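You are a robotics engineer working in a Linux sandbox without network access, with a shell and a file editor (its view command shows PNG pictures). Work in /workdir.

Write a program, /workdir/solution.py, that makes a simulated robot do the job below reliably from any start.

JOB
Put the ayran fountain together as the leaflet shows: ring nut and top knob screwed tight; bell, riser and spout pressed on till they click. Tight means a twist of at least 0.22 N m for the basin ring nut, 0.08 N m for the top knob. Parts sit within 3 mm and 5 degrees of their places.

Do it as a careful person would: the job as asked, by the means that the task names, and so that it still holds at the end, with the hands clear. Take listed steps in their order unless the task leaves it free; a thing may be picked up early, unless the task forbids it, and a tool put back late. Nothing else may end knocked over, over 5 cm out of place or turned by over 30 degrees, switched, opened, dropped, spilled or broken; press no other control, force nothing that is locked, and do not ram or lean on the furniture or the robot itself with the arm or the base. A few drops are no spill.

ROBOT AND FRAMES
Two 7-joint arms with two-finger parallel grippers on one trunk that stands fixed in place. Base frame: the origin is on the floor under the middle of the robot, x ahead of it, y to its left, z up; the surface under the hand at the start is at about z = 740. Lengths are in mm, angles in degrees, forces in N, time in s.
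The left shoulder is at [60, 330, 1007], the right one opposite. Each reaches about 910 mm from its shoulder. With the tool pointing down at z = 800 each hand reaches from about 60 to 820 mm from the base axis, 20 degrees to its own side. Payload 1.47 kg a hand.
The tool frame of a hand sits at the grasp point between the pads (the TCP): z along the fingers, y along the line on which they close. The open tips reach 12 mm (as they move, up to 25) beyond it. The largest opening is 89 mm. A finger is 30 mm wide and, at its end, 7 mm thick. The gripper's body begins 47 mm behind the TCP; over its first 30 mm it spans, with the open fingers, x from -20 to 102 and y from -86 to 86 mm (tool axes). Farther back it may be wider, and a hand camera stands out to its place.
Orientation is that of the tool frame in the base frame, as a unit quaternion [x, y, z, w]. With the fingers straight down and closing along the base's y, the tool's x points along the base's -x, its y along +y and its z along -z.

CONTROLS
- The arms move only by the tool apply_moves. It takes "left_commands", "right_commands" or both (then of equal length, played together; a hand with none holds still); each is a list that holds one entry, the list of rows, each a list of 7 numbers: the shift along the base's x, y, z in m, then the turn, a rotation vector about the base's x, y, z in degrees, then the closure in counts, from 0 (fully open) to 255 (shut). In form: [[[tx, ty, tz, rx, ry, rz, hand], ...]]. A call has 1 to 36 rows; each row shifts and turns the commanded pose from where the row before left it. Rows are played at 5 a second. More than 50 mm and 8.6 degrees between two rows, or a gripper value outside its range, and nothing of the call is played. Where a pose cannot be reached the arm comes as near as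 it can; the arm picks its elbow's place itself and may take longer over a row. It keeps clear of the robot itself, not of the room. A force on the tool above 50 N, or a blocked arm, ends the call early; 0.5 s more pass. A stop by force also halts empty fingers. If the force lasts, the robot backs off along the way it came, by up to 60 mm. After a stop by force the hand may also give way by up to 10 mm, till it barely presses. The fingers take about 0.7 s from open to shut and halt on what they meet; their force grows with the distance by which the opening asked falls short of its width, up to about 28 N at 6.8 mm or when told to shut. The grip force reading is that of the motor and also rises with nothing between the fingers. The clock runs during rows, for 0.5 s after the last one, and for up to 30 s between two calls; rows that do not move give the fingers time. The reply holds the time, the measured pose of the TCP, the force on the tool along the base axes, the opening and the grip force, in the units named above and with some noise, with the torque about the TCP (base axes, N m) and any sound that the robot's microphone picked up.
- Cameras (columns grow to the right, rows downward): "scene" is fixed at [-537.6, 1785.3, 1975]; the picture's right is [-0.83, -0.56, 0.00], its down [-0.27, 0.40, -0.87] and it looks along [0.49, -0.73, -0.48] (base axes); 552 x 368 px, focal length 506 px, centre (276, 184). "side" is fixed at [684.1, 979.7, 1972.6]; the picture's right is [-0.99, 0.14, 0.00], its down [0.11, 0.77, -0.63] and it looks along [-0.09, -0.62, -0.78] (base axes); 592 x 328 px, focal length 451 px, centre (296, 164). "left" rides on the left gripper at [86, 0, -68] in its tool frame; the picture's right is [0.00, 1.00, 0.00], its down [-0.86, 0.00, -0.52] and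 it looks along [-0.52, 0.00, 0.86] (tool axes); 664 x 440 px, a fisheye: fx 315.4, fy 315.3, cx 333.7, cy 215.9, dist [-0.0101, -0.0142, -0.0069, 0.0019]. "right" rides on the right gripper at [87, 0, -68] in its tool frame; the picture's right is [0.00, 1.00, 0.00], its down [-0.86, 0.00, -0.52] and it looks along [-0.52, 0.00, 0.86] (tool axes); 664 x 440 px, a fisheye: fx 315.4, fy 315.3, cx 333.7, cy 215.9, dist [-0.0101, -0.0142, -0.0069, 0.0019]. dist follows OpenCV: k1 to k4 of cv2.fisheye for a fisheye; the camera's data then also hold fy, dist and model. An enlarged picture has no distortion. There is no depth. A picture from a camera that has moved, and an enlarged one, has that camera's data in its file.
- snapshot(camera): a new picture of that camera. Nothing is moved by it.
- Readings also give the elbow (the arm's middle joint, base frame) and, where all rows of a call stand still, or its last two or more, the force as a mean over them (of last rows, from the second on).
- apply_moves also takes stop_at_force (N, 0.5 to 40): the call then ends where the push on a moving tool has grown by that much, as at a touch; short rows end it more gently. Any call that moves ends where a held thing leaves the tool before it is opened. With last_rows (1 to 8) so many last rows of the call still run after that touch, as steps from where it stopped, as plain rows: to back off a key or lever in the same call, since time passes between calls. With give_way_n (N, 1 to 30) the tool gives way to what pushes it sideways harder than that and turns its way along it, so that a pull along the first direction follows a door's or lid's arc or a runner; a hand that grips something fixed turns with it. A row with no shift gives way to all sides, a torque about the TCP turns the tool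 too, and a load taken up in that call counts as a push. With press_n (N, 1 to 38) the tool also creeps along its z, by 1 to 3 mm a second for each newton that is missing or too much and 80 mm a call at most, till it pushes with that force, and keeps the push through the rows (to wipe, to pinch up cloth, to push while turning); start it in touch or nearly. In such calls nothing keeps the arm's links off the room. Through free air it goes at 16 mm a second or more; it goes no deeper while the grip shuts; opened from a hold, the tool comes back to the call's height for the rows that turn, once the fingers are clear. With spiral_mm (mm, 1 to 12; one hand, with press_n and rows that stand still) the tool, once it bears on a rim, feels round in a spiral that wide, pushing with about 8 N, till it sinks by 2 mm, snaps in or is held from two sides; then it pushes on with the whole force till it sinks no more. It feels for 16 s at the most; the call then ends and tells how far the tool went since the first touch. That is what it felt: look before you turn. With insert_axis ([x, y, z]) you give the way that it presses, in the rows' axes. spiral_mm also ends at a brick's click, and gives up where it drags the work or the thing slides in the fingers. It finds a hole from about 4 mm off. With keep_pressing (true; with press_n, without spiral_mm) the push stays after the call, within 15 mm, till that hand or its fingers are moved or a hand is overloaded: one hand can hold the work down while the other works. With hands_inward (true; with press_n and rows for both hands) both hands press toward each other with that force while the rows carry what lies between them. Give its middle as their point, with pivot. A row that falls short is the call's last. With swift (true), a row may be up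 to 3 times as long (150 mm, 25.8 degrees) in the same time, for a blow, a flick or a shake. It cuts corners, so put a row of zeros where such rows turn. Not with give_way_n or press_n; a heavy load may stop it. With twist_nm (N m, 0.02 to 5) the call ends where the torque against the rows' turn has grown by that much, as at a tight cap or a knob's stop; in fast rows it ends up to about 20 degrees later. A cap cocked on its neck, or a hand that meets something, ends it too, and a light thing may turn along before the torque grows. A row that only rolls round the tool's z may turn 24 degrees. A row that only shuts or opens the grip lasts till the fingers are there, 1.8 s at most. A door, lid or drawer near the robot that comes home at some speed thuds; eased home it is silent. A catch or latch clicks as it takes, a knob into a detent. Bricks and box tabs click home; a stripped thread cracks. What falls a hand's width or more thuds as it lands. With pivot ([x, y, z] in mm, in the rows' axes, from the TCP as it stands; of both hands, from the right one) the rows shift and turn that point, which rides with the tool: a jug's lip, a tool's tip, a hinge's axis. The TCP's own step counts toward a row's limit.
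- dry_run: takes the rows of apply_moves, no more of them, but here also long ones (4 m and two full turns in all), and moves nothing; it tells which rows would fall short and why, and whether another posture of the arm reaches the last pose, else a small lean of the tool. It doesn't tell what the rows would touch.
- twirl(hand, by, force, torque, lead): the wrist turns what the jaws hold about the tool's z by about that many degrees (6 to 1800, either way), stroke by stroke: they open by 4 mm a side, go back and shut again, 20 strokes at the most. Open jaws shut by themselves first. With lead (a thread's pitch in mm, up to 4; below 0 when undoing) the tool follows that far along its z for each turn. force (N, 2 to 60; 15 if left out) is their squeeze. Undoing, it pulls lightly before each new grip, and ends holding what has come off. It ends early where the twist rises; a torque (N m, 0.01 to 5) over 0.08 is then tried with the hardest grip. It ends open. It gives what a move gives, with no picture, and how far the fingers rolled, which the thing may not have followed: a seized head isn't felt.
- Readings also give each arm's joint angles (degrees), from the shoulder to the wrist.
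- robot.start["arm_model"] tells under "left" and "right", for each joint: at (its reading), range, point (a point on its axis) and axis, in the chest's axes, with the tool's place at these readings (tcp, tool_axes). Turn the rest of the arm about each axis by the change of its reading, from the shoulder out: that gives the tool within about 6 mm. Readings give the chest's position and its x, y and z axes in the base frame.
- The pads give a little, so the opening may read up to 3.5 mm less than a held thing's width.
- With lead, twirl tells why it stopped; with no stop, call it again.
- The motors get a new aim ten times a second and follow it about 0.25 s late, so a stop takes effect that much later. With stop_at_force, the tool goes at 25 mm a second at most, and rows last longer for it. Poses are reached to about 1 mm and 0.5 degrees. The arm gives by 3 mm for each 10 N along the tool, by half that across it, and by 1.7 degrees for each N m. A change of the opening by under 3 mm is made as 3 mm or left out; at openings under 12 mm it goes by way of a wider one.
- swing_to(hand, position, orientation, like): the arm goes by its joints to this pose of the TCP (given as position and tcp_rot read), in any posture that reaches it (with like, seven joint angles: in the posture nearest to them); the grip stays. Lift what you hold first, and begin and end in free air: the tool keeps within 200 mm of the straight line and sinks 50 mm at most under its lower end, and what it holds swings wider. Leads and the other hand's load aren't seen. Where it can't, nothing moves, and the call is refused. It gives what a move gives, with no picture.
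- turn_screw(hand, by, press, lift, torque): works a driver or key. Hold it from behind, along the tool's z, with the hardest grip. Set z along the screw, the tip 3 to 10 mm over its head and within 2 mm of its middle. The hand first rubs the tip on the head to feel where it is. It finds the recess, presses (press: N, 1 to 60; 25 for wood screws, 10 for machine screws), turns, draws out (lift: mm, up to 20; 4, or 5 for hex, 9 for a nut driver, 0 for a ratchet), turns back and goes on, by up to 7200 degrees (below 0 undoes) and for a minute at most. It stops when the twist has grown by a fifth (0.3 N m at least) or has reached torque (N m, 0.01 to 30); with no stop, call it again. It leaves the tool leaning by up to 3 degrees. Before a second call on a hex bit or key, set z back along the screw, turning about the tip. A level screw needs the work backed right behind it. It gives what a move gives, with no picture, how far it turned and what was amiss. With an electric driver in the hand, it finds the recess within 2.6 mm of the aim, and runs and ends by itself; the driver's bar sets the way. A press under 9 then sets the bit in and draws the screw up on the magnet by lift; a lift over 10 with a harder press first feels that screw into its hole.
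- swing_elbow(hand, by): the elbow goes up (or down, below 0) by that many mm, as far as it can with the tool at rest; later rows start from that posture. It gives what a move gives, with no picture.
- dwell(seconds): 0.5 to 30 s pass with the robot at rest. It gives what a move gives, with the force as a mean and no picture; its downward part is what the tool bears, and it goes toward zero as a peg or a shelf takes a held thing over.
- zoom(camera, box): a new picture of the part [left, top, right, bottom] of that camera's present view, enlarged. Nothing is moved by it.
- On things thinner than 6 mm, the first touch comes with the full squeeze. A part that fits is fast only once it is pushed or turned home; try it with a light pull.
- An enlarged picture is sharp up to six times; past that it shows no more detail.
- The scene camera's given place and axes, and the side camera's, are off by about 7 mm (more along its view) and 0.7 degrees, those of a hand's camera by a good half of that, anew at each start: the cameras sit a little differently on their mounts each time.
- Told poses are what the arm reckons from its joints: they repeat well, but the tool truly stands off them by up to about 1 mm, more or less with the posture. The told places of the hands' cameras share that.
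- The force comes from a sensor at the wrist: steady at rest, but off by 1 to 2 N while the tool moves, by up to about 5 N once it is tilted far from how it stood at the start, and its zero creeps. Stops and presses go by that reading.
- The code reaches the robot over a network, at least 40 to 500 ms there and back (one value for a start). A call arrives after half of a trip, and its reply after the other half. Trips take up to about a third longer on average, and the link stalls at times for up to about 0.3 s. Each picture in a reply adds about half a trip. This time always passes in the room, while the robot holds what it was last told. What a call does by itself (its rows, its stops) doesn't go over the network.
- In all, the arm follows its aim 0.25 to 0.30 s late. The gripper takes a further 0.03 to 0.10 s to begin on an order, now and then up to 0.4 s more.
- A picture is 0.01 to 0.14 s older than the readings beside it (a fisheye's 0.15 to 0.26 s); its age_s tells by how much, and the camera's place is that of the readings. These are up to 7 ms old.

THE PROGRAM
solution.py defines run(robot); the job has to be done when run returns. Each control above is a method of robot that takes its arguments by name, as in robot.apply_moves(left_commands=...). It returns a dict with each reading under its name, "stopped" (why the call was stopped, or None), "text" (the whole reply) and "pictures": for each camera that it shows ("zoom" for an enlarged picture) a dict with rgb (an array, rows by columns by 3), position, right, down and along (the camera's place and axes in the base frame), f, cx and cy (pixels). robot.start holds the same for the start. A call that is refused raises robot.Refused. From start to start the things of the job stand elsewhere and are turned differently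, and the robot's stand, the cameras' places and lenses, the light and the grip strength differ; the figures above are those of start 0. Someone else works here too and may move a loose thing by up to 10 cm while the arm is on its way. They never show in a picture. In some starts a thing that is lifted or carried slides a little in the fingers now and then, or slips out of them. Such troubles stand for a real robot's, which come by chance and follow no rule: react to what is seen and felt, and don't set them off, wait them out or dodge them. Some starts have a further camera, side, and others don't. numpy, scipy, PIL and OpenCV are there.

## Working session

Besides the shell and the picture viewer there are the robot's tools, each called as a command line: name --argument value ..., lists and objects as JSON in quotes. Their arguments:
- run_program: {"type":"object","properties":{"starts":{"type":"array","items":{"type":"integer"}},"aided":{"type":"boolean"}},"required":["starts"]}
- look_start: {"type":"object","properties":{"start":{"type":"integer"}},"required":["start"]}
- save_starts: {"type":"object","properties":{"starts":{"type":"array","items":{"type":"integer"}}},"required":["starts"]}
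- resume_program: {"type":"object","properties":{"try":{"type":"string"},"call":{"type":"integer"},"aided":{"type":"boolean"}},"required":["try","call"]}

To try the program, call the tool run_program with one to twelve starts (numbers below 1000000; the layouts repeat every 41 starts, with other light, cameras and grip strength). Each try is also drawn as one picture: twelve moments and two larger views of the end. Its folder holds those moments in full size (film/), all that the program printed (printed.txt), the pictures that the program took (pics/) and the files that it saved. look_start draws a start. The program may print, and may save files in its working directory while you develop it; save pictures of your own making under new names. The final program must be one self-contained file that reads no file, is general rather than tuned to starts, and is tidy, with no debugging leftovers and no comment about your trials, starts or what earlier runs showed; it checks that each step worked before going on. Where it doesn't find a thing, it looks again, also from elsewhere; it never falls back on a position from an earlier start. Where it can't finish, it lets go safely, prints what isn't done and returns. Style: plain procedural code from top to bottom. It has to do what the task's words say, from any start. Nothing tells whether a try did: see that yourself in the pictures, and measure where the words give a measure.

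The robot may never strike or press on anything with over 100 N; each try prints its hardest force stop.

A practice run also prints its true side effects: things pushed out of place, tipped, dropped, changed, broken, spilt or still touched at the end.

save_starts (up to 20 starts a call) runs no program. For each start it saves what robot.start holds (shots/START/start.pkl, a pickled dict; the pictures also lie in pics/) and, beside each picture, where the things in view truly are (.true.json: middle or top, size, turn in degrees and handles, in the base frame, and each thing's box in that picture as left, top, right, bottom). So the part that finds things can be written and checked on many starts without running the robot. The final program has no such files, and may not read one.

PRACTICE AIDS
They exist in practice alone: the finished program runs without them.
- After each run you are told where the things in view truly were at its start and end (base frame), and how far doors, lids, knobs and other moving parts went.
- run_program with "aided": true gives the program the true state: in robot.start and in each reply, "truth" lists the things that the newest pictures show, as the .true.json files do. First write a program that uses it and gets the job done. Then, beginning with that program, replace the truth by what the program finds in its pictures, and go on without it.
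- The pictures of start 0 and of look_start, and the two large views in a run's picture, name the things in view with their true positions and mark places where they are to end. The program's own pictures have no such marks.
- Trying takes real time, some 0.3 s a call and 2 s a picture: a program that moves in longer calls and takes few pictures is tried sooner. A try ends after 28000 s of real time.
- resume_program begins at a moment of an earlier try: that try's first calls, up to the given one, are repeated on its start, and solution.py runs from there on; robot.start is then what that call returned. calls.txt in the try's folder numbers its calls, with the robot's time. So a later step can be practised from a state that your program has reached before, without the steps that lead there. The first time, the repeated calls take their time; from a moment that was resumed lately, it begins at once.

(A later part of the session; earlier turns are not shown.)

run_program --starts '[200,201,202,203,204,205,206,207,208,209,210,211]' --aided true

```text
start 200: the program ran to its end; ended at 1587 s after 691 calls; force stops 0; side effects: none; picture: runs/055_start200/film.png
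truly, at the start (base frame, mm): fountain base middle [433.0, 234.0, 788.0], turned 157.0 degrees; basin gasket middle [448.0, 401.0, 744.0], turned -179.0 degrees; copper basin middle [690.0, 422.0, 770.0], turned 179.0 degrees; pump impeller middle [543.0, 430.0, 749.0], turned 75.0 degrees; foam dish middle [680.0, -192.0, 756.0], turned -19.0 degrees; basin ring nut middle [416.0, 526.0, 748.0], turned 112.0 degrees; pump bell middle [340.0, -23.0, 770.0], turned -138.0 degrees; riser tube middle [712.0, 171.0, 753.0], turned -136.0 degrees; twin spout middle [502.0, 59.0, 754.0], turned 66.0 degrees; top knob middle [579.0, 53.0, 751.0], turned 164.0 degrees
truly, at the end (base frame, mm): fountain base middle [433.0, 234.0, 788.0], turned 157.0 degrees; basin gasket middle [433.0, 234.0, 794.0], turned 135.0 degrees; copper basin middle [433.0, 235.0, 829.0], turned 149.0 degrees; pump impeller middle [433.0, 234.0, 831.0], turned 65.0 degrees; foam dish middle [433.0, 234.0, 900.0], turned 39.0 degrees; basin ring nut middle [433.0, 234.0, 810.0], turned 48.0 degrees; pump bell middle [433.0, 234.0, 833.0], turned -102.0 degrees; riser tube middle [433.0, 234.0, 894.0], turned -135.0 degrees; twin spout middle [433.0, 234.0, 944.0], turned -8.0 degrees; top knob middle [433.0, 234.0, 972.0], turned 1.0 degrees
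Starting over: t188 staged route drop of the gasket
Starting over: t578 staged route drop of the impeller
Starting over: t833 staged route drop of the dish
Starting over: t991 staged foot drop of the spout
Starting over: t1064 no clear way for the left arm
Starting over: t1064 no clear way for the left arm
Starting over: t1064 no clear way for the left arm
Starting over: t1077 the spout slipped out of the fingers
Starting over: t1294 staged route drop of the knob
Starting over: t1446 staged route drop of the knob
The fountain is put together.

start 201: the program ran to its end; ended at 1532 s after 608 calls; force stops 0; side effects: none; picture: runs/055_start201/film.png
truly, at the start (base frame, mm): fountain base middle [548.0, 105.0, 788.0], turned -9.0 degrees; basin gasket middle [828.0, 29.0, 744.0], turned 7.0 degrees; copper basin middle [741.0, 388.0, 770.0], turned -124.0 degrees; pump impeller middle [474.0, 382.0, 749.0], turned -9.0 degrees; foam dish middle [728.0, -279.0, 756.0], turned 140.0 degrees; basin ring nut middle [546.0, 289.0, 748.0], turned 145.0 degrees; pump bell middle [520.0, -252.0, 770.0], turned -132.0 degrees; riser tube middle [758.0, 176.0, 753.0], turned -175.0 degrees; twin spout middle [412.0, -166.0, 754.0], turned -178.0 degrees; top knob middle [676.0, 112.0, 751.0], turned -66.0 degrees; tube stand middle [705.0, -75.0, 751.0], turned -90.0 degrees
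truly, at the end (base frame, mm): fountain base middle [548.0, 105.0, 788.0], turned -9.0 degrees; basin gasket middle [549.0, 105.0, 794.0], turned -9.0 degrees; copper basin middle [548.0, 106.0, 829.0], turned -153.0 degrees; pump impeller middle [548.0, 105.0, 831.0], turned -12.0 degrees; foam dish middle [548.0, 105.0, 900.0], turned -141.0 degrees; basin ring nut middle [548.0, 105.0, 810.0], turned 127.0 degrees; pump bell middle [548.0, 105.0, 833.0], turned -83.0 degrees; riser tube middle [548.0, 105.0, 894.0], turned -104.0 degrees; twin spout middle [548.0, 105.0, 944.0], turned 154.0 degrees; top knob middle [548.0, 105.0, 972.0], turned 19.0 degrees
Starting over: t283 staged route drop of the knob
Starting over: t471 staged route drop of the ring nut
Starting over: t885 staged foot drop of the riser
Starting over: t967 the riser is not as it was
Starting over: t1351 staged route drop of the knob
Starting over: t1432 no clear way for the left arm
The fountain is put together.

start 202: the program ran to its end; ended at 2004 s after 764 calls; force stops 0; side effects: none; picture: runs/055_start202/film.png
truly, at the start (base frame, mm): fountain base middle [697.0, 49.0, 788.0], turned 148.0 degrees; basin gasket middle [420.0, -9.0, 744.0], turned -43.0 degrees; copper basin middle [645.0, 367.0, 770.0], turned -152.0 degrees; pump impeller middle [416.0, 227.0, 749.0], turned -165.0 degrees; foam dish middle [676.0, -264.0, 756.0], turned 15.0 degrees; basin ring nut middle [519.0, 76.0, 748.0], turned -76.0 degrees; pump bell middle [451.0, -124.0, 770.0], turned -44.0 degrees; riser tube middle [453.0, -330.0, 753.0], turned -103.0 degrees; twin spout middle [402.0, -236.0, 754.0], turned -172.0 degrees; top knob middle [639.0, -409.0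, 751.0], turned 154.0 degrees
truly, at the end (base frame, mm): fountain base middle [643.0, 97.0, 788.0], turned 140.0 degrees; basin gasket middle [643.0, 97.0, 794.0], turned 165.0 degrees; copper basin middle [643.0, 97.0, 829.0], turned -168.0 degrees; pump impeller middle [643.0, 97.0, 831.0], turned -135.0 degrees; foam dish middle [643.0, 97.0, 900.0], turned 92.0 degrees; basin ring nut middle [643.0, 97.0, 810.0], turned -98.0 degrees; pump bell middle [643.0, 97.0, 833.0], turned -25.0 degrees; riser tube middle [643.0, 97.0, 894.0], turned -169.0 degrees; twin spout middle [643.0, 97.0, 944.0], turned -28.0 degrees; top knob middle [604.0, 57.0, 812.0], turned 39.0 degrees; leaflet middle [939.0, 141.0, 873.0], turned -90.0 degrees
Starting over: t193 staged route drop of the gasket
Starting over: t497 staged route drop of the ring nut
Starting over: t826 the bell slipped out of the fingers
Starting over: t949 staged route drop of the riser
Starting over: t1148 the spout slipped out of the fingers
Starting over: t1230 the spout slipped out of the fingers
Starting over: t1342 staged route drop of the spout
Starting over: t1583 staged route drop of the knob
Starting over: t1739 the knob is nowhere to be seen
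Starting over: t1927 the knob is nowhere to be seen
DEV TIME CAP ['base', 'gasket', 'basin', 'ring nut', 'impeller', 'bell', 'riser', 'dish', 'spout']

start 203: the program ran to its end; ended at 2005 s after 666 calls; force stops 0; side effects: none; picture: runs/055_start203/film.png
truly, at the start (base frame, mm): fountain base middle [602.0, 46.0, 788.0], turned -177.0 degrees; basin gasket middle [476.0, 364.0, 744.0], turned -7.0 degrees; copper basin middle [655.0, 289.0, 770.0], turned -103.0 degrees; pump impeller middle [396.0, 387.0, 749.0], turned 82.0 degrees; foam dish middle [752.0, -256.0, 756.0], turned 111.0 degrees; basin ring nut middle [412.0, 77.0, 748.0], turned 73.0 degrees; pump bell middle [758.0, -39.0, 770.0], turned 98.0 degrees; riser tube middle [416.0, -113.0, 753.0], turned -68.0 degrees; twin spout middle [388.0, -335.0, 754.0], turned -74.0 degrees; top knob middle [510.0, -114.0, 751.0], turned 162.0 degrees
truly, at the end (base frame, mm): fountain base middle [602.0, 46.0, 788.0], turned -177.0 degrees; basin gasket middle [602.0, 46.0, 794.0], turned -38.0 degrees; copper basin middle [602.0, 45.0, 829.0], turned -133.0 degrees; pump impeller middle [602.0, 46.0, 831.0], turned 86.0 degrees; foam dish middle [602.0, 46.0, 900.0], turned 167.0 degrees; basin ring nut middle [602.0, 46.0, 810.0], turned 92.0 degrees; pump bell middle [602.0, 46.0, 833.0], turned 158.0 degrees; riser tube middle [602.0, 46.0, 894.0], turned -135.0 degrees; twin spout middle [602.0, 46.0, 944.0], turned 146.0 degrees; top knob middle [413.0, 47.0, 751.0], turned 147.0 degrees
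Starting over: t108 staged route drop of the bell
Starting over: t962 staged route drop of the knob
Starting over: t1039 staged route drop of the knob
Starting over: t1342 the knob is not as it was
Starting over: t1647 the knob is not as it was
Starting over: t1955 the knob is not as it was
DEV TIME CAP ['base', 'gasket', 'basin', 'ring nut', 'impeller', 'bell', 'riser', 'dish', 'spout']

start 204: the program ran to its end; ended at 2043 s after 364 calls; force stops 0; side effects: none; picture: runs/055_start204/film.png
truly, at the start (base frame, mm): fountain base middle [737.0, 1.0, 788.0], turned 177.0 degrees; basin gasket middle [494.0, -89.0, 744.0], turned 138.0 degrees; copper basin middle [716.0, 410.0, 770.0], turned 161.0 degrees; pump impeller middle [516.0, 440.0, 749.0], turned -161.0 degrees; foam dish middle [660.0, -388.0, 756.0], turned -155.0 degrees; basin ring nut middle [474.0, 68.0, 748.0], turned -77.0 degrees; pump bell middle [411.0, -243.0, 770.0], turned -33.0 degrees; riser tube middle [573.0, 46.0, 753.0], turned 46.0 degrees; twin spout middle [516.0, -277.0, 754.0], turned -1.0 degrees; top knob middle [586.0, -201.0, 751.0], turned -116.0 degrees
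truly, at the end (base frame, mm): fountain base middle [653.0, 147.0, 788.0], turned 157.0 degrees; basin gasket middle [653.0, 147.0, 794.0], turned -149.0 degrees; copper basin middle [653.0, 148.0, 829.0], turned 129.0 degrees; pump impeller middle [516.0, 440.0, 749.0], turned -161.0 degrees; foam dish middle [370.0, -28.0, 756.0], turned -125.0 degrees; basin ring nut middle [653.0, 146.0, 810.0], turned 148.0 degrees; pump bell middle [411.0, -243.0, 770.0], turned -33.0 degrees; riser tube middle [394.0, 171.0, 753.0], turned 123.0 degrees; twin spout middle [516.0, -277.0, 754.0], turned -1.0 degrees; top knob middle [586.0, -201.0, 751.0], turned -116.0 degrees; tube stand middle [705.0, -175.0, 751.0], turned -90.0 degrees; leaflet middle [996.0, -128.0, 873.0], turned -84.0 degrees
Starting over: t267 staged route drop of the ring nut
Starting over: t778 the ring nut is not fast
Starting over: t1258 the ring nut is not fast
Starting over: t1756 the ring nut is not fast
DEV TIME CAP ['base', 'gasket', 'basin']

start 205: the program ran to its end; ended at 1029 s after 411 calls; force stops 0; side effects: af riser is still touched; picture: runs/055_start205/film.png
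truly, at the start (base frame, mm): fountain base middle [687.0, 117.0, 788.0], turned 91.0 degrees; basin gasket middle [430.0, -79.0, 744.0], turned -171.0 degrees; copper basin middle [588.0, 370.0, 770.0], turned -16.0 degrees; pump impeller middle [331.0, 254.0, 749.0], turned -152.0 degrees; foam dish middle [613.0, -281.0, 756.0], turned 1.0 degrees; basin ring nut middle [446.0, 58.0, 748.0], turned 100.0 degrees; pump bell middle [564.0, -170.0, 770.0], turned -60.0 degrees; riser tube middle [579.0, -55.0, 753.0], turned 21.0 degrees; twin spout middle [830.0, -232.0, 754.0], turned 92.0 degrees; top knob middle [538.0, -386.0, 751.0], turned 99.0 degrees; tube stand middle [655.0, -125.0, 751.0], turned -90.0 degrees
truly, at the end (base frame, mm): fountain base middle [651.0, 120.0, 788.0], turned 88.0 degrees; basin gasket middle [651.0, 120.0, 794.0], turned -104.0 degrees; copper basin middle [652.0, 119.0, 829.0], turned -44.0 degrees; pump impeller middle [652.0, 119.0, 831.0], turned 178.0 degrees; foam dish middle [524.0, -172.0, 756.0], turned 18.0 degrees; basin ring nut middle [651.0, 120.0, 810.0], turned 108.0 degrees; pump bell middle [651.0, 120.0, 833.0], turned -119.0 degrees; riser tube middle [680.0, -9.0, 802.0], turned 167.0 degrees; twin spout middle [673.0, -380.0, 754.0], turned -73.0 degrees; top knob middle [538.0, -386.0, 751.0], turned 99.0 degrees; tube stand middle [655.0, -125.0, 751.0], turned -90.0 degrees; leaflet middle [954.0, 60.0, 873.0], turned -93.0 degrees
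Starting over: t163 staged route drop of the dish
Starting over: t255 staged route drop of the spout
Starting over: t737 staged foot drop of the bell
Starting over: t792 the bell is not as it was
Starting over: t953 staged foot drop of the riser
Starting over: t1012 no clear way for the right arm
Starting over: t1013 no clear way for the right arm
Starting over: t1015 no clear way for the right arm
Starting over: t1017 no clear way for the right arm
Starting over: t1019 no clear way for the right arm
Starting over: t1020 no clear way for the right arm
Starting over: t1022 no clear way for the right arm
Starting over: t1023 no clear way for the right arm
Starting over: t1025 no clear way for the right arm
Starting over: t1027 no clear way for the right arm
Starting over: t1028 no clear way for the right arm
Not mounted: riser, dish, spout, knob

start 206: the program ran to its end; ended at 1169 s after 398 calls; force stops 0; side effects: none; picture: runs/055_start206/film.png
truly, at the start (base frame, mm): fountain base middle [641.0, 148.0, 788.0], turned -84.0 degrees; basin gasket middle [552.0, 425.0, 744.0], turned 168.0 degrees; copper basin middle [762.0, 383.0, 770.0], turned -2.0 degrees; pump impeller middle [622.0, 579.0, 749.0], turned 89.0 degrees; foam dish middle [566.0, -243.0, 756.0], turned 81.0 degrees; basin ring nut middle [514.0, 506.0, 748.0], turned 55.0 degrees; pump bell middle [505.0, 344.0, 770.0], turned 92.0 degrees; riser tube middle [511.0, -63.0, 753.0], turned 174.0 degrees; twin spout middle [437.0, 100.0, 754.0], turned -117.0 degrees; top knob middle [829.0, -178.0, 751.0], turned -32.0 degrees
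truly, at the end (base frame, mm): fountain base middle [641.0, 148.0, 788.0], turned -84.0 degrees; basin gasket middle [641.0, 148.0, 794.0], turned 123.0 degrees; copper basin middle [641.0, 147.0, 829.0], turned -16.0 degrees; pump impeller middle [641.0, 148.0, 831.0], turned 89.0 degrees; foam dish middle [411.0, -160.0, 756.0], turned 82.0 degrees; basin ring nut middle [641.0, 148.0, 810.0], turned 12.0 degrees; pump bell middle [574.0, 298.0, 770.0], turned -171.0 degrees; riser tube middle [511.0, -63.0, 753.0], turned 174.0 degrees; twin spout middle [437.0, 100.0, 754.0], turned -117.0 degrees; top knob middle [413.0, -22.0, 754.0], turned 41.0 degrees
Starting over: t122 staged route drop of the dish
Starting over: t241 staged route drop of the knob
Starting over: t365 staged route drop of the knob
Starting over: t823 staged foot drop of the impeller
Starting over: t1043 staged foot drop of the bell
Starting over: t1143 no clear way for the left arm
Starting over: t1143 no clear way for the left arm
Starting over: t1143 no clear way for the left arm
Starting over: t1143 no clear way for the left arm
Starting over: t1143 no clear way for the left arm
Starting over: t1143 no clear way for the left arm
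Starting over: t1143 no clear way for the left arm
Starting over: t1143 no clear way for the left arm
Starting over: t1143 no clear way for the left arm
Starting over: t1143 no clear way for the left arm
Not mounted: bell, riser, dish, spout, knob

start 207: the program ran to its end; ended at 1544 s after 525 calls; force stops 0; side effects: none; picture: runs/055_start207/film.png
truly, at the start (base frame, mm): fountain base middle [696.0, 44.0, 788.0], turned -123.0 degrees; basin gasket middle [414.0, -69.0, 744.0], turned -85.0 degrees; copper basin middle [675.0, 343.0, 770.0], turned -126.0 degrees; pump impeller middle [455.0, 224.0, 749.0], turned -50.0 degrees; foam dish middle [668.0, -264.0, 756.0], turned -10.0 degrees; basin ring nut middle [403.0, 439.0, 748.0], turned -132.0 degrees; pump bell middle [525.0, -88.0, 770.0], turned -180.0 degrees; riser tube middle [408.0, -335.0, 753.0], turned 4.0 degrees; twin spout middle [418.0, -216.0, 754.0], turned 54.0 degrees; top knob middle [497.0, 140.0, 751.0], turned 109.0 degrees; tube stand middle [655.0, -125.0, 751.0], turned -90.0 degrees
truly, at the end (base frame, mm): fountain base middle [696.0, 44.0, 788.0], turned -123.0 degrees; basin gasket middle [414.0, -69.0, 744.0], turned -85.0 degrees; copper basin middle [675.0, 343.0, 770.0], turned -127.0 degrees; pump impeller middle [455.0, 224.0, 749.0], turned -50.0 degrees; foam dish middle [375.0, 84.0, 756.0], turned 49.0 degrees; basin ring nut middle [403.0, 439.0, 748.0], turned -132.0 degrees; pump bell middle [525.0, -88.0, 770.0], turned -180.0 degrees; riser tube middle [408.0, -335.0, 753.0], turned 4.0 degrees; twin spout middle [418.0, -216.0, 754.0], turned 54.0 degrees; top knob middle [523.0, 143.0, 751.0], turned 103.0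 degrees
Starting over: t130 the knob is not as it was
Starting over: t231 the knob slipped out of the fingers
Starting over: t341 staged route drop of the knob
Starting over: t561 no room to take the knob
Starting over: t811 no room to take the knob
Starting over: t1122 the fingers missed the knob
Starting over: t1329 the fingers missed the knob
Starting over: t1537 the fingers missed the knob
Not mounted: gasket, basin, ring nut, impeller, bell, riser, dish, spout, knob

start 208: the program ran to its end; ended at 537 s after 177 calls; force stops 0; side effects: af impeller is still touched; picture: runs/055_start208/film.png
truly, at the start (base frame, mm): fountain base middle [607.0, 49.0, 788.0], turned -93.0 degrees; basin gasket middle [543.0, 294.0, 744.0], turned -99.0 degrees; copper basin middle [735.0, 352.0, 770.0], turned -1.0 degrees; pump impeller middle [404.0, 239.0, 749.0], turned -102.0 degrees; foam dish middle [349.0, -235.0, 756.0], turned -81.0 degrees; basin ring nut middle [764.0, 62.0, 748.0], turned 119.0 degrees; pump bell middle [385.0, 20.0, 770.0], turned 5.0 degrees; riser tube middle [478.0, 186.0, 753.0], turned 53.0 degrees; twin spout middle [532.0, -103.0, 754.0], turned -160.0 degrees; top knob middle [744.0, -210.0, 751.0], turned 122.0 degrees
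truly, at the end (base frame, mm): fountain base middle [607.0, 49.0, 788.0], turned -93.0 degrees; basin gasket middle [607.0, 49.0, 794.0], turned -129.0 degrees; copper basin middle [607.0, 49.0, 829.0], turned -33.0 degrees; pump impeller middle [526.0, -32.0, 799.0], turned 134.0 degrees; foam dish middle [349.0, -235.0, 756.0], turned -81.0 degrees; basin ring nut middle [607.0, 49.0, 810.0], turned 3.0 degrees; pump bell middle [385.0, 20.0, 770.0], turned 5.0 degrees; riser tube middle [429.0, 125.0, 753.0], turned -16.0 degrees; twin spout middle [532.0, -103.0, 754.0], turned -160.0 degrees; top knob middle [744.0, -210.0, 751.0], turned 122.0 degrees; tube stand middle [655.0, -125.0, 751.0], turned -90.0 degrees; leaflet middle [913.0, -12.0, 873.0], turned -89.0 degrees
Starting over: t466 staged foot drop of the impeller
Starting over: t536 no clear way for the left arm
Starting over: t536 no clear way for the left arm
Starting over: t536 no clear way for the left arm
Starting over: t536 no clear way for the left arm
Starting over: t536 no clear way for the left arm
Starting over: t536 no clear way for the left arm
Starting over: t536 no clear way for the left arm
Starting over: t536 no clear way for the left arm
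Starting over: t536 no clear way for the left arm
Starting over: t536 no clear way for the left arm
Starting over: t536 no clear way for the left arm
Not mounted: impeller, bell, riser, dish, spout, knob

start 209: the program ran to its end; ended at 884 s after 278 calls; force stops 0; side effects: af impeller is still touched; picture: runs/055_start209/film.png
truly, at the start (base frame, mm): fountain base middle [642.0, 42.0, 788.0], turned -68.0 degrees; basin gasket middle [460.0, 69.0, 744.0], turned 142.0 degrees; copper basin middle [656.0, 357.0, 770.0], turned -69.0 degrees; pump impeller middle [380.0, 239.0, 749.0], turned 127.0 degrees; foam dish middle [739.0, -364.0, 756.0], turned 83.0 degrees; basin ring nut middle [348.0, 31.0, 748.0], turned -89.0 degrees; pump bell middle [436.0, -225.0, 770.0], turned -118.0 degrees; riser tube middle [401.0, -100.0, 753.0], turned 94.0 degrees; twin spout middle [453.0, -326.0, 754.0], turned -159.0 degrees; top knob middle [581.0, -219.0, 751.0], turned -155.0 degrees
truly, at the end (base frame, mm): fountain base middle [642.0, 42.0, 788.0], turned -68.0 degrees; basin gasket middle [641.0, 42.0, 794.0], turned 171.0 degrees; copper basin middle [642.0, 42.0, 829.0], turned -100.0 degrees; pump impeller middle [546.0, -17.0, 799.0], turned 2.0 degrees; foam dish middle [509.0, 197.0, 756.0], turned -160.0 degrees; basin ring nut middle [642.0, 42.0, 810.0], turned -85.0 degrees; pump bell middle [436.0, -225.0, 770.0], turned -118.0 degrees; riser tube middle [401.0, -100.0, 753.0], turned 94.0 degrees; twin spout middle [453.0, -326.0, 754.0], turned -159.0 degrees; top knob middle [578.0, -213.0, 751.0], turned 116.0 degrees; tube stand middle [655.0, -225.0, 751.0], turned -90.0 degrees; leaflet middle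 [950.0, -96.0, 873.0], turned -85.0 degrees
Starting over: t100 staged route drop of the dish
Starting over: t806 staged foot drop of the impeller
Starting over: t883 no clear way for the left arm
Starting over: t883 no clear way for the left arm
Starting over: t883 no clear way for the left arm
Starting over: t883 no clear way for the left arm
Starting over: t883 no clear way for the left arm
Starting over: t883 no clear way for the left arm
Starting over: t883 no clear way for the left arm
Starting over: t883 no clear way for the left arm
Starting over: t883 no clear way for the left arm
Starting over: t883 no clear way for the left arm
Starting over: t883 no clear way for the left arm
Not mounted: impeller, bell, riser, dish, spout, knob

start 210: the program ran to its end; ended at 1657 s after 617 calls; force stops 0; side effects: af spout is still touched; picture: runs/055_start210/film.png
truly, at the start (base frame, mm): fountain base middle [470.0, -50.0, 788.0], turned -175.0 degrees; basin gasket middle [614.0, -38.0, 744.0], turned 77.0 degrees; copper basin middle [673.0, 214.0, 770.0], turned -108.0 degrees; pump impeller middle [496.0, 146.0, 749.0], turned 30.0 degrees; foam dish middle [605.0, -355.0, 756.0], turned 90.0 degrees; basin ring nut middle [335.0, 292.0, 748.0], turned -76.0 degrees; pump bell middle [786.0, -25.0, 770.0], turned 97.0 degrees; riser tube middle [769.0, -107.0, 753.0], turned -86.0 degrees; twin spout middle [434.0, -243.0, 754.0], turned -81.0 degrees; top knob middle [749.0, -175.0, 751.0], turned 172.0 degrees; tube stand middle [655.0, -175.0, 751.0], turned -90.0 degrees
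truly, at the end (base frame, mm): fountain base middle [470.0, -50.0, 788.0], turned -175.0 degrees; basin gasket middle [470.0, -51.0, 794.0], turned 90.0 degrees; copper basin middle [470.0, -51.0, 829.0], turned -140.0 degrees; pump impeller middle [471.0, -50.0, 831.0], turned 6.0 degrees; foam dish middle [470.0, -51.0, 900.0], turned 126.0 degrees; basin ring nut middle [470.0, -50.0, 810.0], turned -52.0 degrees; pump bell middle [470.0, -50.0, 833.0], turned -1.0 degrees; riser tube middle [470.0, -50.0, 894.0], turned -95.0 degrees; twin spout middle [471.0, -153.0, 803.0], turned -178.0 degrees; top knob middle [724.0, -213.0, 752.0], turned -110.0 degrees; tube stand middle [655.0, -175.0, 751.0], turned -90.0 degrees
Starting over: t128 staged route drop of the ring nut
Starting over: t386 staged route drop of the knob
Starting over: t866 staged foot drop of the riser
Starting over: t1464 the fingers missed the spout
Starting over: t1576 staged foot drop of the spout
Starting over: t1638 no clear way for the right arm
Starting over: t1640 no clear way for the right arm
Starting over: t1641 no clear way for the right arm
Starting over: t1643 no clear way for the right arm
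Starting over: t1645 no clear way for the right arm
Starting over: t1647 no clear way for the right arm
Starting over: t1649 no clear way for the right arm
Starting over: t1650 no clear way for the right arm
Starting over: t1652 no clear way for the right arm
Starting over: t1655 no clear way for the right arm
Starting over: t1656 no clear way for the right arm
Not mounted: spout, knob

start 211: the program ran to its end; ended at 1554 s after 544 calls; force stops 0; side effects: af spout is still touched; picture: runs/055_start211/film.png
truly, at the start (base frame, mm): fountain base middle [747.0, 136.0, 788.0], turned -53.0 degrees; basin gasket middle [425.0, 104.0, 744.0], turned 170.0 degrees; copper basin middle [720.0, 410.0, 770.0], turned -168.0 degrees; pump impeller middle [588.0, 235.0, 749.0], turned 21.0 degrees; foam dish middle [698.0, -197.0, 756.0], turned -93.0 degrees; basin ring nut middle [500.0, 67.0, 748.0], turned 66.0 degrees; pump bell middle [560.0, -185.0, 770.0], turned 173.0 degrees; riser tube middle [501.0, -24.0, 753.0], turned 70.0 degrees; twin spout middle [477.0, -146.0, 754.0], turned 82.0 degrees; top knob middle [817.0, -175.0, 751.0], turned -141.0 degrees; tube stand middle [705.0, -75.0, 751.0], turned -90.0 degrees
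truly, at the end (base frame, mm): fountain base middle [655.0, 127.0, 788.0], turned -47.0 degrees; basin gasket middle [654.0, 127.0, 794.0], turned -146.0 degrees; copper basin middle [655.0, 127.0, 829.0], turned 162.0 degrees; pump impeller middle [655.0, 127.0, 831.0], turned 48.0 degrees; foam dish middle [655.0, 127.0, 900.0], turned -60.0 degrees; basin ring nut middle [655.0, 127.0, 810.0], turned 70.0 degrees; pump bell middle [655.0, 127.0, 833.0], turned -62.0 degrees; riser tube middle [655.0, 127.0, 894.0], turned -137.0 degrees; twin spout middle [565.0, 423.0, 815.0], turned 121.0 degrees; top knob middle [642.0, -219.0, 752.0], turned -141.0 degrees
Starting over: t147 staged route drop of the impeller
Starting over: t298 staged route drop of the bell
Starting over: t1030 staged route drop of the riser
Starting over: t1303 staged foot drop of the spout
Starting over: t1390 something lies where the spout was to go
Starting over: t1403 something lies where the spout was to go
Starting over: t1419 something lies where the spout was to go
Starting over: t1441 something lies where the spout was to go
Starting over: t1455 something lies where the spout was to go
Starting over: t1474 something lies where the spout was to go
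Starting over: t1489 something lies where the spout was to go
Starting over: t1503 something lies where the spout was to go
Starting over: t1519 something lies where the spout was to go
Starting over: t1539 something lies where the spout was to go
Starting over: t1553 something lies where the spout was to go
Not mounted: spout, knob
```

```bash
cd /workdir
grep -E "STRAY|>> (surv|reloc|mount|pick)|!!|CMP knob|FIT look_cl|DROP|TRUE" runs/055_start203/log.txt | sed -n '/DROP knob/,$p' | cut -c1-170 | head -50
```

```text
== DROP knob route tool [422.   1. 865.] base [602.  46.]
TRUE knob [385.0, -55.0, 750.0] yaw 114.0 tilt 125 [729.0, 770.0]
!! set_down Trouble staged route drop of the knob
>> survey call 377
CMP knob err [ 0.7 -1.8 -0.3] lies yaw 41 true 114.0
>> relocate right knob False call 392
>> pick right knob False call 392
397 FIT look_closely ['knob'] 0.78 at [376.3 -63.8 757.4] moved [-0.7  0.4 -0.3] [0.1 0.1 0.2]
== DROP knob route tool [415.  68. 860.] base [602.  44.]
TRUE knob [413.0, 47.0, 751.0] yaw 146.0 tilt 104 [735.0, 767.0]
!! set_down Trouble staged route drop of the knob
>> survey call 409
== STRAY knob floor [603.  45. 802.] 0.27 views 5 cpu 80 call 455 (array([634.,  71., 865.]), 'tilt 116') true [413.0, 47.0, 751.0] 104
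== STRAY knob floor [602.  46. 886.] 0.43 views 5 cpu 51 call 466 (array([603.,  46., 953.]), 'tilt 11') true [413.0, 47.0, 751.0] 104
== STRAY knob floor [412.  49. 740.] 0.45 views 5 cpu 39 call 479 (array([413.,  47., 755.]), 'tilt 36') true [413.0, 47.0, 751.0] 104
CMP knob err [0.1 2.1 0.4] lies yaw -0 true 147.0
>> mount knob call 479
>> pick right knob False call 479
485 FIT look_closely ['knob'] 0.29 at [398.8  49.2 750.8] moved [-0.3 -0.1 -0.5] [ -0.   -0.  -10.4]
!! pick Trouble the knob is not as it was
>> survey call 489
== STRAY knob floor [603.  45. 802.] 0.24 views 5 cpu 71 call 536 (array([560., -33., 816.]), 'tilt 31') true [413.0, 47.0, 751.0] 104
== STRAY knob floor [603.  46. 886.] 0.42 views 5 cpu 45 call 547 (array([603.,  46., 954.]), 'tilt 12') true [413.0, 47.0, 751.0] 104
== STRAY knob floor [412.  46. 740.] 0.41 views 5 cpu 40 call 560 (array([411.,  46., 758.]), 'tilt 14') true [413.0, 47.0, 751.0] 104
CMP knob err [0.1 2.  0.3] lies yaw -0 true 147.0
>> mount knob call 560
>> pick right knob False call 560
566 FIT look_closely ['knob'] 0.29 at [398.8  49.1 750.9] moved [-0.3 -0.1 -0.4] [ -0.   -0.  -10.3]
!! pick Trouble the knob is not as it was
>> survey call 570
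== STRAY knob floor [602.  45. 802.] 0.25 views 5 cpu 61 call 617 (array([636.,  70., 811.]), 'tilt 75') true [413.0, 47.0, 751.0] 104
== STRAY knob floor [602.  46. 886.] 0.42 views 5 cpu 44 call 628 (array([603.,  46., 954.]), 'tilt 11') true [413.0, 47.0, 751.0] 104
== STRAY knob floor [412.  47. 740.] 0.38 views 5 cpu 30 call 641 (array([411.,  46., 757.]), 'tilt 17') true [413.0, 47.0, 751.0] 104
CMP knob err [1.2 2.  0.3] lies yaw -1 true 147.0
>> mount knob call 641
>> pick right knob False call 641
647 FIT look_closely ['knob'] 0.30 at [398.9  49.  750.7] moved [-1.2 -0.1 -0.6] [ -0.   -0.  -10.5]
!! pick Trouble the knob is not as it was
>> survey call 651
```

```bash
cd /workdir; grep -E "STRAY|>> (surv|reloc|mount|pick)|!!|CMP knob|FIT look_cl|DROP|TRUE" runs/055_start207/log.txt | cut -c1-170 | head -60
```

```text
>> survey call 6
CMP knob err [ 0.4 -0.9  0.3] lies yaw 109 true 109.0
>> relocate right dish True call 35
>> pick right dish True call 35
40 FIT look_closely ['dish'] 0.86 at [ 667.7 -263.8  740.1] moved [ 0.7 -0.3  0.9] [ 0. -0.  0.]
>> relocate right knob True call 52
>> pick right knob True call 52
55 FIT look_closely ['knob'] 0.03 at [517.1 126.6 751.4] moved [15.2  0.8  0.2] [-0.  -0.  15.2]
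!! pick Trouble the knob is not as it was
>> survey call 59
CMP knob err [ 0.6  1.1 -0.7] lies yaw 50 true 140.0
>> relocate right knob True call 86
>> pick right knob True call 86
91 FIT look_closely ['knob'] 0.81 at [550.5  71.9 751.7] moved [-0.1 -1.6  0.4] [ 0. -0.  0.]
!! relocate Trouble the knob slipped out of the fingers
>> survey call 101
CMP knob err [ 0.2  1.5 -0.3] lies yaw 52 true 138.0
>> relocate left knob True call 129
>> pick left knob True call 129
133 FIT look_closely ['knob'] 0.83 at [555.4  77.4 758.4] moved [ 0.3 -1.2  0.6] [-0.4 -0.4 -0.8]
== DROP knob route tool [506. 220. 860.] base [696.  45.]
TRUE knob [523.0, 143.0, 751.0] yaw 103.0 tilt 104 [732.0, 769.0]
!! set_down Trouble staged route drop of the knob
>> survey call 145
== STRAY knob floor [697.  45. 790.] 0.54 views 5 cpu 72 call 205 (array([697.,  43., 825.]), 'tilt 28') true [523.0, 143.0, 751.0] 104
== STRAY knob floor [676. 344. 743.] 0.64 views 5 cpu 77 call 216 (array([675., 343., 741.]), 'tilt 5') true [523.0, 143.0, 751.0] 104
CMP knob err [151.8 200.4 -10.1]  yaw -12 true 103.0
>> relocate left knob True call 216
>> pick left knob True call 216
!! pick Trouble no room to take the knob
>> survey call 220
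== STRAY knob floor [697.  45. 790.] 0.55 views 5 cpu 75 call 280 (array([696.,  43., 825.]), 'tilt 29') true [523.0, 143.0, 751.0] 104
== STRAY knob floor [676. 343. 743.] 0.62 views 5 cpu 77 call 291 (array([675., 339., 740.]), 'tilt 32') true [523.0, 143.0, 751.0] 104
CMP knob err [151.8 196.2 -10.9]  yaw 56 true 103.0
>> relocate left knob True call 291
>> pick left knob True call 291
!! pick Trouble no room to take the knob
>> survey call 295
== STRAY knob floor [697.  45. 790.] 0.53 views 5 cpu 75 call 354 (array([699.,  48., 815.]), 'tilt 149') true [523.0, 143.0, 751.0] 104
== STRAY knob floor [676. 343. 744.] 0.62 views 5 cpu 75 call 365 (array([677., 342., 747.]), 'tilt 25') true [523.0, 143.0, 751.0] 104
CMP knob err [154.1 198.7  -4.5]  yaw -48 true 103.0
>> relocate left knob True call 365
>> pick left knob True call 365
!! pick Trouble the fingers missed the knob
>> survey call 378
== STRAY knob floor [697.  45. 790.] 0.58 views 5 cpu 77 call 437 (array([697.,  48., 829.]), 'tilt 28') true [523.0, 143.0, 751.0] 104
CMP knob err [173.8 -94.6  77.9]  yaw -8 true 103.0
>> relocate left knob True call 437
>> pick left knob True call 437
!! pick Trouble the fingers missed the knob
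>> survey call 451
== STRAY knob floor [697.  45. 790.] 0.60 views 5 cpu 54 call 511 (array([697.,  48., 829.]), 'tilt 28') true [523.0, 143.0, 751.0] 104
CMP knob err [173.9 -94.5  78.1]  yaw -17 true 103.0
>> relocate left knob True call 511
>> pick left knob True call 511
!! pick Trouble the fingers missed the knob
```

```bash
cd /workdir; cat src/40_vision.py; sed -n 50,95p src/20_geom.py
```

```text
# ----------------------------------------------------------- outline fitting
def solid_of(profile):
    """The half section as a bitmap of 8 cells a millimetre, a little shrunk."""
    corners = np.round(np.array(profile, float) * 8).astype(np.int32)
    radius, top = corners.max(0) + 3
    bitmap = cv2.fillPoly(np.zeros((top + 1, radius), np.uint8), [corners + (0, 1)], 1)
    return cv2.erode(bitmap, np.ones((3, 3), np.uint8))[1:]


def model_of(name):
    if name not in job.models:
        profile = THINGS[name]["profile"]
        job.models[name] = dict(THINGS[name], rods=rods_of(name), solid=solid_of(profile) if profile else None,
                                pivot=Z * height(name) / 2)
    return job.models[name]


def spinning(name):
    """The model of a part that may have turned about its axis, between the pads or on its seat."""
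    model = model_of(name)
    return dict(model, spins=model.get("spins", range(-40, 41, 4) if model["rods"] else [0]))


def behind_solid(solid, points, eye):
    """Which points a body of revolution hides from the eye, all in the body's frame."""
    top, radius = np.array(solid.shape) / 8
    bound, rays = np.hypot(top / 2, radius), unit(eye - points)
    nearest = dot(Z * top / 2 - points, rays)
    result = np.linalg.norm(points + rays * nearest - Z * top / 2, axis=1) < bound
    along = np.maximum(nearest[result] - bound, 0) + np.cumsum(np.linspace(0.35, max(0.35, bound / 35), 140))
    samples = points[result, None] + rays[result, None] * along[..., None]
    row = np.round(samples[..., 2] * 8).astype(int)
    column = np.round(np.hypot(samples[..., 0], samples[..., 1]) * 8).astype(int)
    result[result] = solid[np.clip(row, -1, solid.shape[0] - 1), np.minimum(column, solid.shape[1] - 1)].any(1)
    return result


def behind_box(low, high, points, eye):
    """Which points a box hides from the eye, all in the box's frame."""
    span = eye - points + 1e-9
    ends = np.stack([(low - points) / span, (high - points) / span])
    enter, leave = ends.min(0).max(1), ends.max(0).min(1)
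    return (enter < leave) & (leave > 0) & (enter < 1)


def hidden(view, points):
    """Which points (base frame) the hands and what else stands in the view hide."""
    result = np.zeros(len(points), bool)
    for frame, boxes in view["hands"]:
        local, eye = carry(inverse(frame), points), carry(inverse(frame), view["eye"])
        for low, high in boxes:
            result |= behind_box(low, high, local, eye)
    for name, frame in view["screens"]:
        back = inverse(frame)
        result |= behind_solid(model_of(name)["solid"], carry(back, points), carry(back, view["eye"]))
    return result


def outline(view, model, frame):
    """Points on the model's visible edges, and the edges' directions there (base frame)."""
    eye = carry(inverse(frame), view["eye"])
    points, tangents = [], []

    def add_line(a, b):
        count = int(np.clip(np.linalg.norm(b - a) / 1.5, 4, 24))
        points.append(a + np.linspace(0.1, 0.9, count)[:, None] * (b - a))
        tangents.append(np.tile(unit(b - a), (count, 1)))

    corners = np.array(model["profile"], float).reshape(-1, 2)
    sides = unit(np.roll(corners, -1, 0) - corners)
    for (r, z), (r1, z1), before, after in zip(corners, np.roll(corners, -1, 0), np.roll(sides, 1, 0), sides):
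        if r == 0:
            continue
        count, depth = model.get("lobes", (0, 0)) if r > 0.9 * corners[:, 0].max() and z < 16 else (0, 0)
        a = np.linspace(0, 2 * np.pi, int(np.clip(3 * r + 4 * count, 12, max(70, 2 * r))), endpoint=False)[:, None]
        out, along = np.cos(a) * X + np.sin(a) * Y, np.cos(a) * Y - np.sin(a) * X
        ring = (r + depth * (1 + np.cos(count * a))) * out + z * Z
        facing = [dot(eye - ring, rise * out - spread * Z)[:, 0] > 0 for spread, rise in (before, after)]
        shows = (count > 0 or angle(before, after) > 42) | (facing[0] != facing[1])
        points.append(ring[shows])
        tangents.append(unit(r * along - depth * count * np.sin(count * a) * out)[shows])
        if r1 > 0 and z1 - z > 2:
            grazing = (r + (r1 - r) / (z1 - z) * (eye[2] - z)) / np.hypot(eye[0], eye[1])
            for side in (-1, 1) if abs(grazing) < 1 else ():
                b = np.arctan2(eye[1], eye[0]) + side * np.arccos(grazing)
                out = np.array([np.cos(b), np.sin(b), 0])
                crest = 1.7 * depth * (r == r1)
                add_line((r + crest) * out + z * Z, (r1 + crest) * out + z1 * Z)
    for a, b, radius in model["rods"]:
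        for side in (-1, 1) if radius else (0,):
            aside = side * radius * unit(np.cross(b - a, eye - a))
            add_line(a + aside, b + aside)
    points, tangents = np.vstack(points), np.vstack(tangents)
    if model["solid"] is not None:
        seen = ~behind_solid(model["solid"], points, eye)
        points, tangents = points[seen], tangents[seen]
    for corner in model.get("fins", []):
        seen = ~behind_box(np.array([-corner[0], -corner[1], 0.2]), np.array(corner), points, eye)
        points, tangents = points[seen], tangents[seen]
    points, tangents = carry(frame, points * model.get("squash", 1)), tangents @ frame[:3, :3].T
    seen = ~hidden(view, points)
    return points[seen], tangents[seen]


def project(view, points):
    local = (points - view["eye"]) @ view["axes"]
    return view["centre"] + view["f"] * local[..., :2] / np.maximum(local[..., 2:], 1e-3)


def normals(view, points, tangents):
    along = unit(project(view, points + 0.1 * tangents) - project(view, points) + 1e-9)
    return np.c_[-along[:, 1], along[:, 0]]


def in_picture(view, pixels):
    return ((pixels > 4) & (pixels < np.array(view["rgb"].shape[1::-1]) - 5)).all(-1)


def edge_field(view, blur):
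    """Per pixel, how clearly an edge runs there (0 to 1) times the phasor of twice its direction."""
    blur = round(max(1.0, blur), 1)
    if blur not in view["fields"]:
        image = cv2.GaussianBlur(view["rgb"].astype(np.float32), (0, 0), blur)
        gx, gy = (cv2.Sobel(image, cv2.CV_32F, *order, scale=blur / 8) for order in ((1, 0), (0, 1)))
        field = (gx * gx - gy * gy).sum(2) + 2j * (gx * gy).sum(2)
        field /= np.abs(field) + 4 + 3 * np.median(np.abs(field))
        field[[0, -1]] = field[:, [0, -1]] = 0
        view["fields"][blur] = field.astype(np.complex64)
    return view["fields"][blur]


def match(view, points, tangents, shifts, blur):
    """For each shift of the outline, how well the picture's edges run along it (up to 1); crowded points count less."""
    field = edge_field(view, blur)
    normal = normals(view, points, tangents)
    flat = project(view, points) / scale_at(view, points.mean(0))
    weight = 1 / np.exp(-((flat[:, None] - flat) ** 2).sum(2) / 5).sum(1)
    phasor = (weight / weight.sum() * (normal[:, 0] - 1j * normal[:, 1]) ** 2).astype(np.complex64)
    local = ((points - view["eye"]) @ view["axes"]).astype(np.float32)
    local = local + (shifts @ view["axes"]).astype(np.float32)[:, None]
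    scale = view["f"] / np.maximum(local[..., 2], 1)
    column, row = (np.clip(local[..., k] * scale + view["centre"][k] + 0.5, 0, field.shape[1 - k] - 1).astype(int)
                   for k in (0, 1))
    return (field[row, column] @ phasor).real


def grid(first, second, reach, cell):
    """Shifts along two directions, out to the reach."""
    ticks = np.arange(-round(reach / cell), round(reach / cell) + 1) * cell
    a, b = (v.ravel() for v in np.meshgrid(ticks, ticks))
    return (np.outer(a, first) + np.outer(b, second))[np.hypot(a, b) <= reach + cell / 2]


def scale_at(view, point):
    """Pixels a millimetre."""
    return view["f"] / max((point - view["eye"]) @ view["axes"][:, 2], 1)


def search(view, model, guesses, shifts, cell):
    """Each guess at its best shift, as (score, pose), the best first."""
    blur = 0.6 * cell * scale_at(view, carry(guesses[0], model["pivot"]))
    results = []
    for guess in guesses:
        points, tangents = outline(view, model, guess)
        if len(points) > 20:
            some = slice(None, None, len(points) // 130 + 1)
            scores = match(view, points[some], tangents[some], shifts, blur)
            results.append((scores.max(), shifted(guess, shifts[scores.argmax()])))
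    return sorted(results, key=lambda result: -result[0])


def nearest_edges(view, pixels, normal, reach):
    """How far along each normal the most telling edge lies, in pixels, and how strong it is."""
    steps = np.arange(-reach - 1, reach + 1.01, 0.5)
    probes = (pixels[:, None] + normal[:, None] * steps[:, None]).astype(np.float32)
    colours = cv2.remap(view["smooth"], probes[..., 0], probes[..., 1], cv2.INTER_LINEAR,
                        borderMode=cv2.BORDER_REPLICATE)
    slope, steps = np.linalg.norm(colours[:, 4:] - colours[:, :-4], axis=2) / 2, steps[3:-3]
    before, here, after = slope[:, :-2], slope[:, 1:-1], slope[:, 2:]
    peaks = here * (here >= before) * (here >= after)
    k = np.arange(len(pixels)), (peaks / (peaks + 10) * np.exp(-0.5 * (steps / (0.6 * reach)) ** 2)).argmax(1)
    fine = 0.5 * (before[k] - after[k]) / np.minimum(before[k] - 2 * here[k] + after[k], -1e-6)
    return steps[k[1]] + 0.5 * np.clip(fine, -0.5, 0.5), peaks[k]


def refine(view, model, frame, axes, spread, slack):
    """Pull the model onto the picture's edges; returns (score, pose).

    spread is how far the pose may well be off along (mm) and about (degrees) the three
    axes, and slack how far from the model (mm) an edge is looked for at first.
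    """
    spread = np.r_[spread[:3], np.radians(spread[3:])] + 1e-6
    scale = scale_at(view, carry(frame, model["pivot"]))
    moved = np.zeros(6)
    for reach in np.geomspace(max(3.0, slack * scale), 3.0, 7):
        points, tangents = outline(view, model, frame)
        seen = in_picture(view, project(view, points))
        if seen.sum() < 20:
            return 0.0, frame
        points, tangents, pivot = points[seen], tangents[seen], carry(frame, model["pivot"])
        pixels, normal = project(view, points), normals(view, points, tangents)
        offset, strength = nearest_edges(view, pixels, normal, reach)
        weight = 0.5 * strength / (strength + 5) / (1 + (offset / (0.4 * reach)) ** 2) ** 2
        motions = [*axes.T, *(np.cross(axis, points - pivot) for axis in axes.T)]
        slopes = np.hstack([dot(project(view, points + 1e-3 * m) - pixels, normal) * 1e3 for m in motions])
        step = np.linalg.solve(slopes.T @ (slopes * weight[:, None]) + np.diag(spread ** -2),
                               slopes.T @ (weight * offset) - moved / spread ** 2)
        moved += step
        frame = pose(pivot + axes @ step[:3]) @ turn(axes @ step[3:], np.degrees(1)) @ pose(-pivot) @ frame
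    points, tangents = outline(view, model, frame)
    seen = in_picture(view, project(view, points))
    if seen.sum() < 20:
        return 0.0, frame
    score = match(view, points[seen], tangents[seen], np.zeros((1, 3)), 0.15 * scale)[0]
    return score * min(1.0, 2 * seen.mean()), frame


def locate(view, model, guesses, axes, reach, spread, cell=1.0):
    """Search round the guesses in the plane of the first two axes, then refine; returns (score, pose)."""
    first, second = axes.T[:2]
    spins = [turn(Z, degrees) for degrees in model.get("spins", [0])]
    fits = []
    for _, rough in search(view, model, guesses, grid(first, second, reach, cell), cell)[:3]:
        nearby = grid(first, second, 4 * cell, cell / 2)
        for _, fine in search(view, model, [rough @ spin for spin in spins], nearby, cell / 2)[:1]:
            score, fit = refine(view, model, fine, axes, spread, cell)
            fits.append((score, aimed(fit[:3, 3], fit[:3, 2], rough[:3, 0]) if "lobes" in model else fit))
    return best_of(fits)


def sightings(view, model, guesses, shifts, cell):
    """The guess that fits best at each of the few shifts where any fits well."""
    blur = 0.6 * cell * scale_at(view, carry(guesses[0], model["pivot"]))
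    scores = np.zeros((len(guesses), len(shifts)))
    for guess, row in zip(guesses, scores):
        points, tangents = outline(view, model, guess)
        if len(points) > 20:
            some = slice(None, None, len(points) // 100 + 1)
            row[:] = match(view, points[some], tangents[some], shifts, blur)
    for _ in range(4):
        guess, shift = np.unravel_index(scores.argmax(), scores.shape)
        scores[:, np.linalg.norm(shifts - shifts[shift], axis=1) < 6 * cell] = 0
        yield shifted(guesses[guess], shifts[shift])


def triangulate(first, views, model, rough):
    """Fit a thing that was roughly seen in the first view to all the views; returns (score, pose)."""
    centre = rough @ pose(model["pivot"])
    guesses = [centre @ turn(axis, 9) @ inverse(centre) @ rough for axis in product((0, -1, 1), repeat=3)]
    score, frame = locate(first, model, guesses, first["axes"], 5, (3, 3, 8, 8, 8, 8), 1.2)
    if score < FAIR:
        return 0.0, frame
    pivot = carry(frame, model["pivot"])
    depths = np.outer(np.arange(-35, 36), unit(pivot - first["eye"]))
    outlines = [(view, *outline(view, model, frame)) for view in views]
    scores = sum(match(view, points, tangents, depths, scale_at(view, pivot))
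                 for view, points, tangents in outlines if len(points) > 20)
    frame = shifted(frame, depths[scores.argmax()])
    for slack in (3, 1.5, 0.7):
        scores = []
        for view in views:
            score, fit = refine(view, model, frame, view["axes"], (0.5, 0.5, 0.2, 2, 2, 2), slack)
            scores.append(score)
            frame = fit if score > FAIR else frame
    return np.mean(sorted(scores)[-3:]), frame


def best_of(fits):
    return max(fits, key=lambda fit: fit[0], default=(0.0, None))
def angle(a, b):
    return np.degrees(np.arccos(np.clip(dot(a, b)[..., 0], -1, 1)))


def heading(v):
    return np.degrees(np.arctan2(v[1], v[0]))


def height(name):
    return max((z for _, z in THINGS[name]["profile"]), default=0)


def middle(name, frame):
    return carry(frame, Z * height(name) / 2)


def rods_of(name):
    fold = THINGS[name].get("fold", 1)
    return [(carry(turn(Z, 360 * k / fold), a), carry(turn(Z, 360 * k / fold), b), radius)
            for k in range(fold) for a, b, radius in THINGS[name].get("rods", [])]


def rests_of(name):
    return [(0, 0, 0, 0)] + THINGS[name].get("rests", [])


def nearest_rest(name, frame):
    return min(rests_of(name), key=lambda rest: abs(angle(frame[:3, 2], Z) - rest[1]))


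def resting(name, spot, yaw, rest):
    """The pose of a thing that stands or lies on the spot with its middle over it."""
    spin, tilt, rise = rest[:3]
    frame = turn(Z, yaw) @ turn(Y, tilt) @ turn(Z, spin)
    return shifted(frame, [*(spot[:2] - middle(name, frame)[:2]), spot[2] + rise])


def lies(frame):
    return frame[2, 2] < 0.5


def upset(name, frame):
    _, tilt, _, release = nearest_rest(name, frame)
    return tilt != release
```

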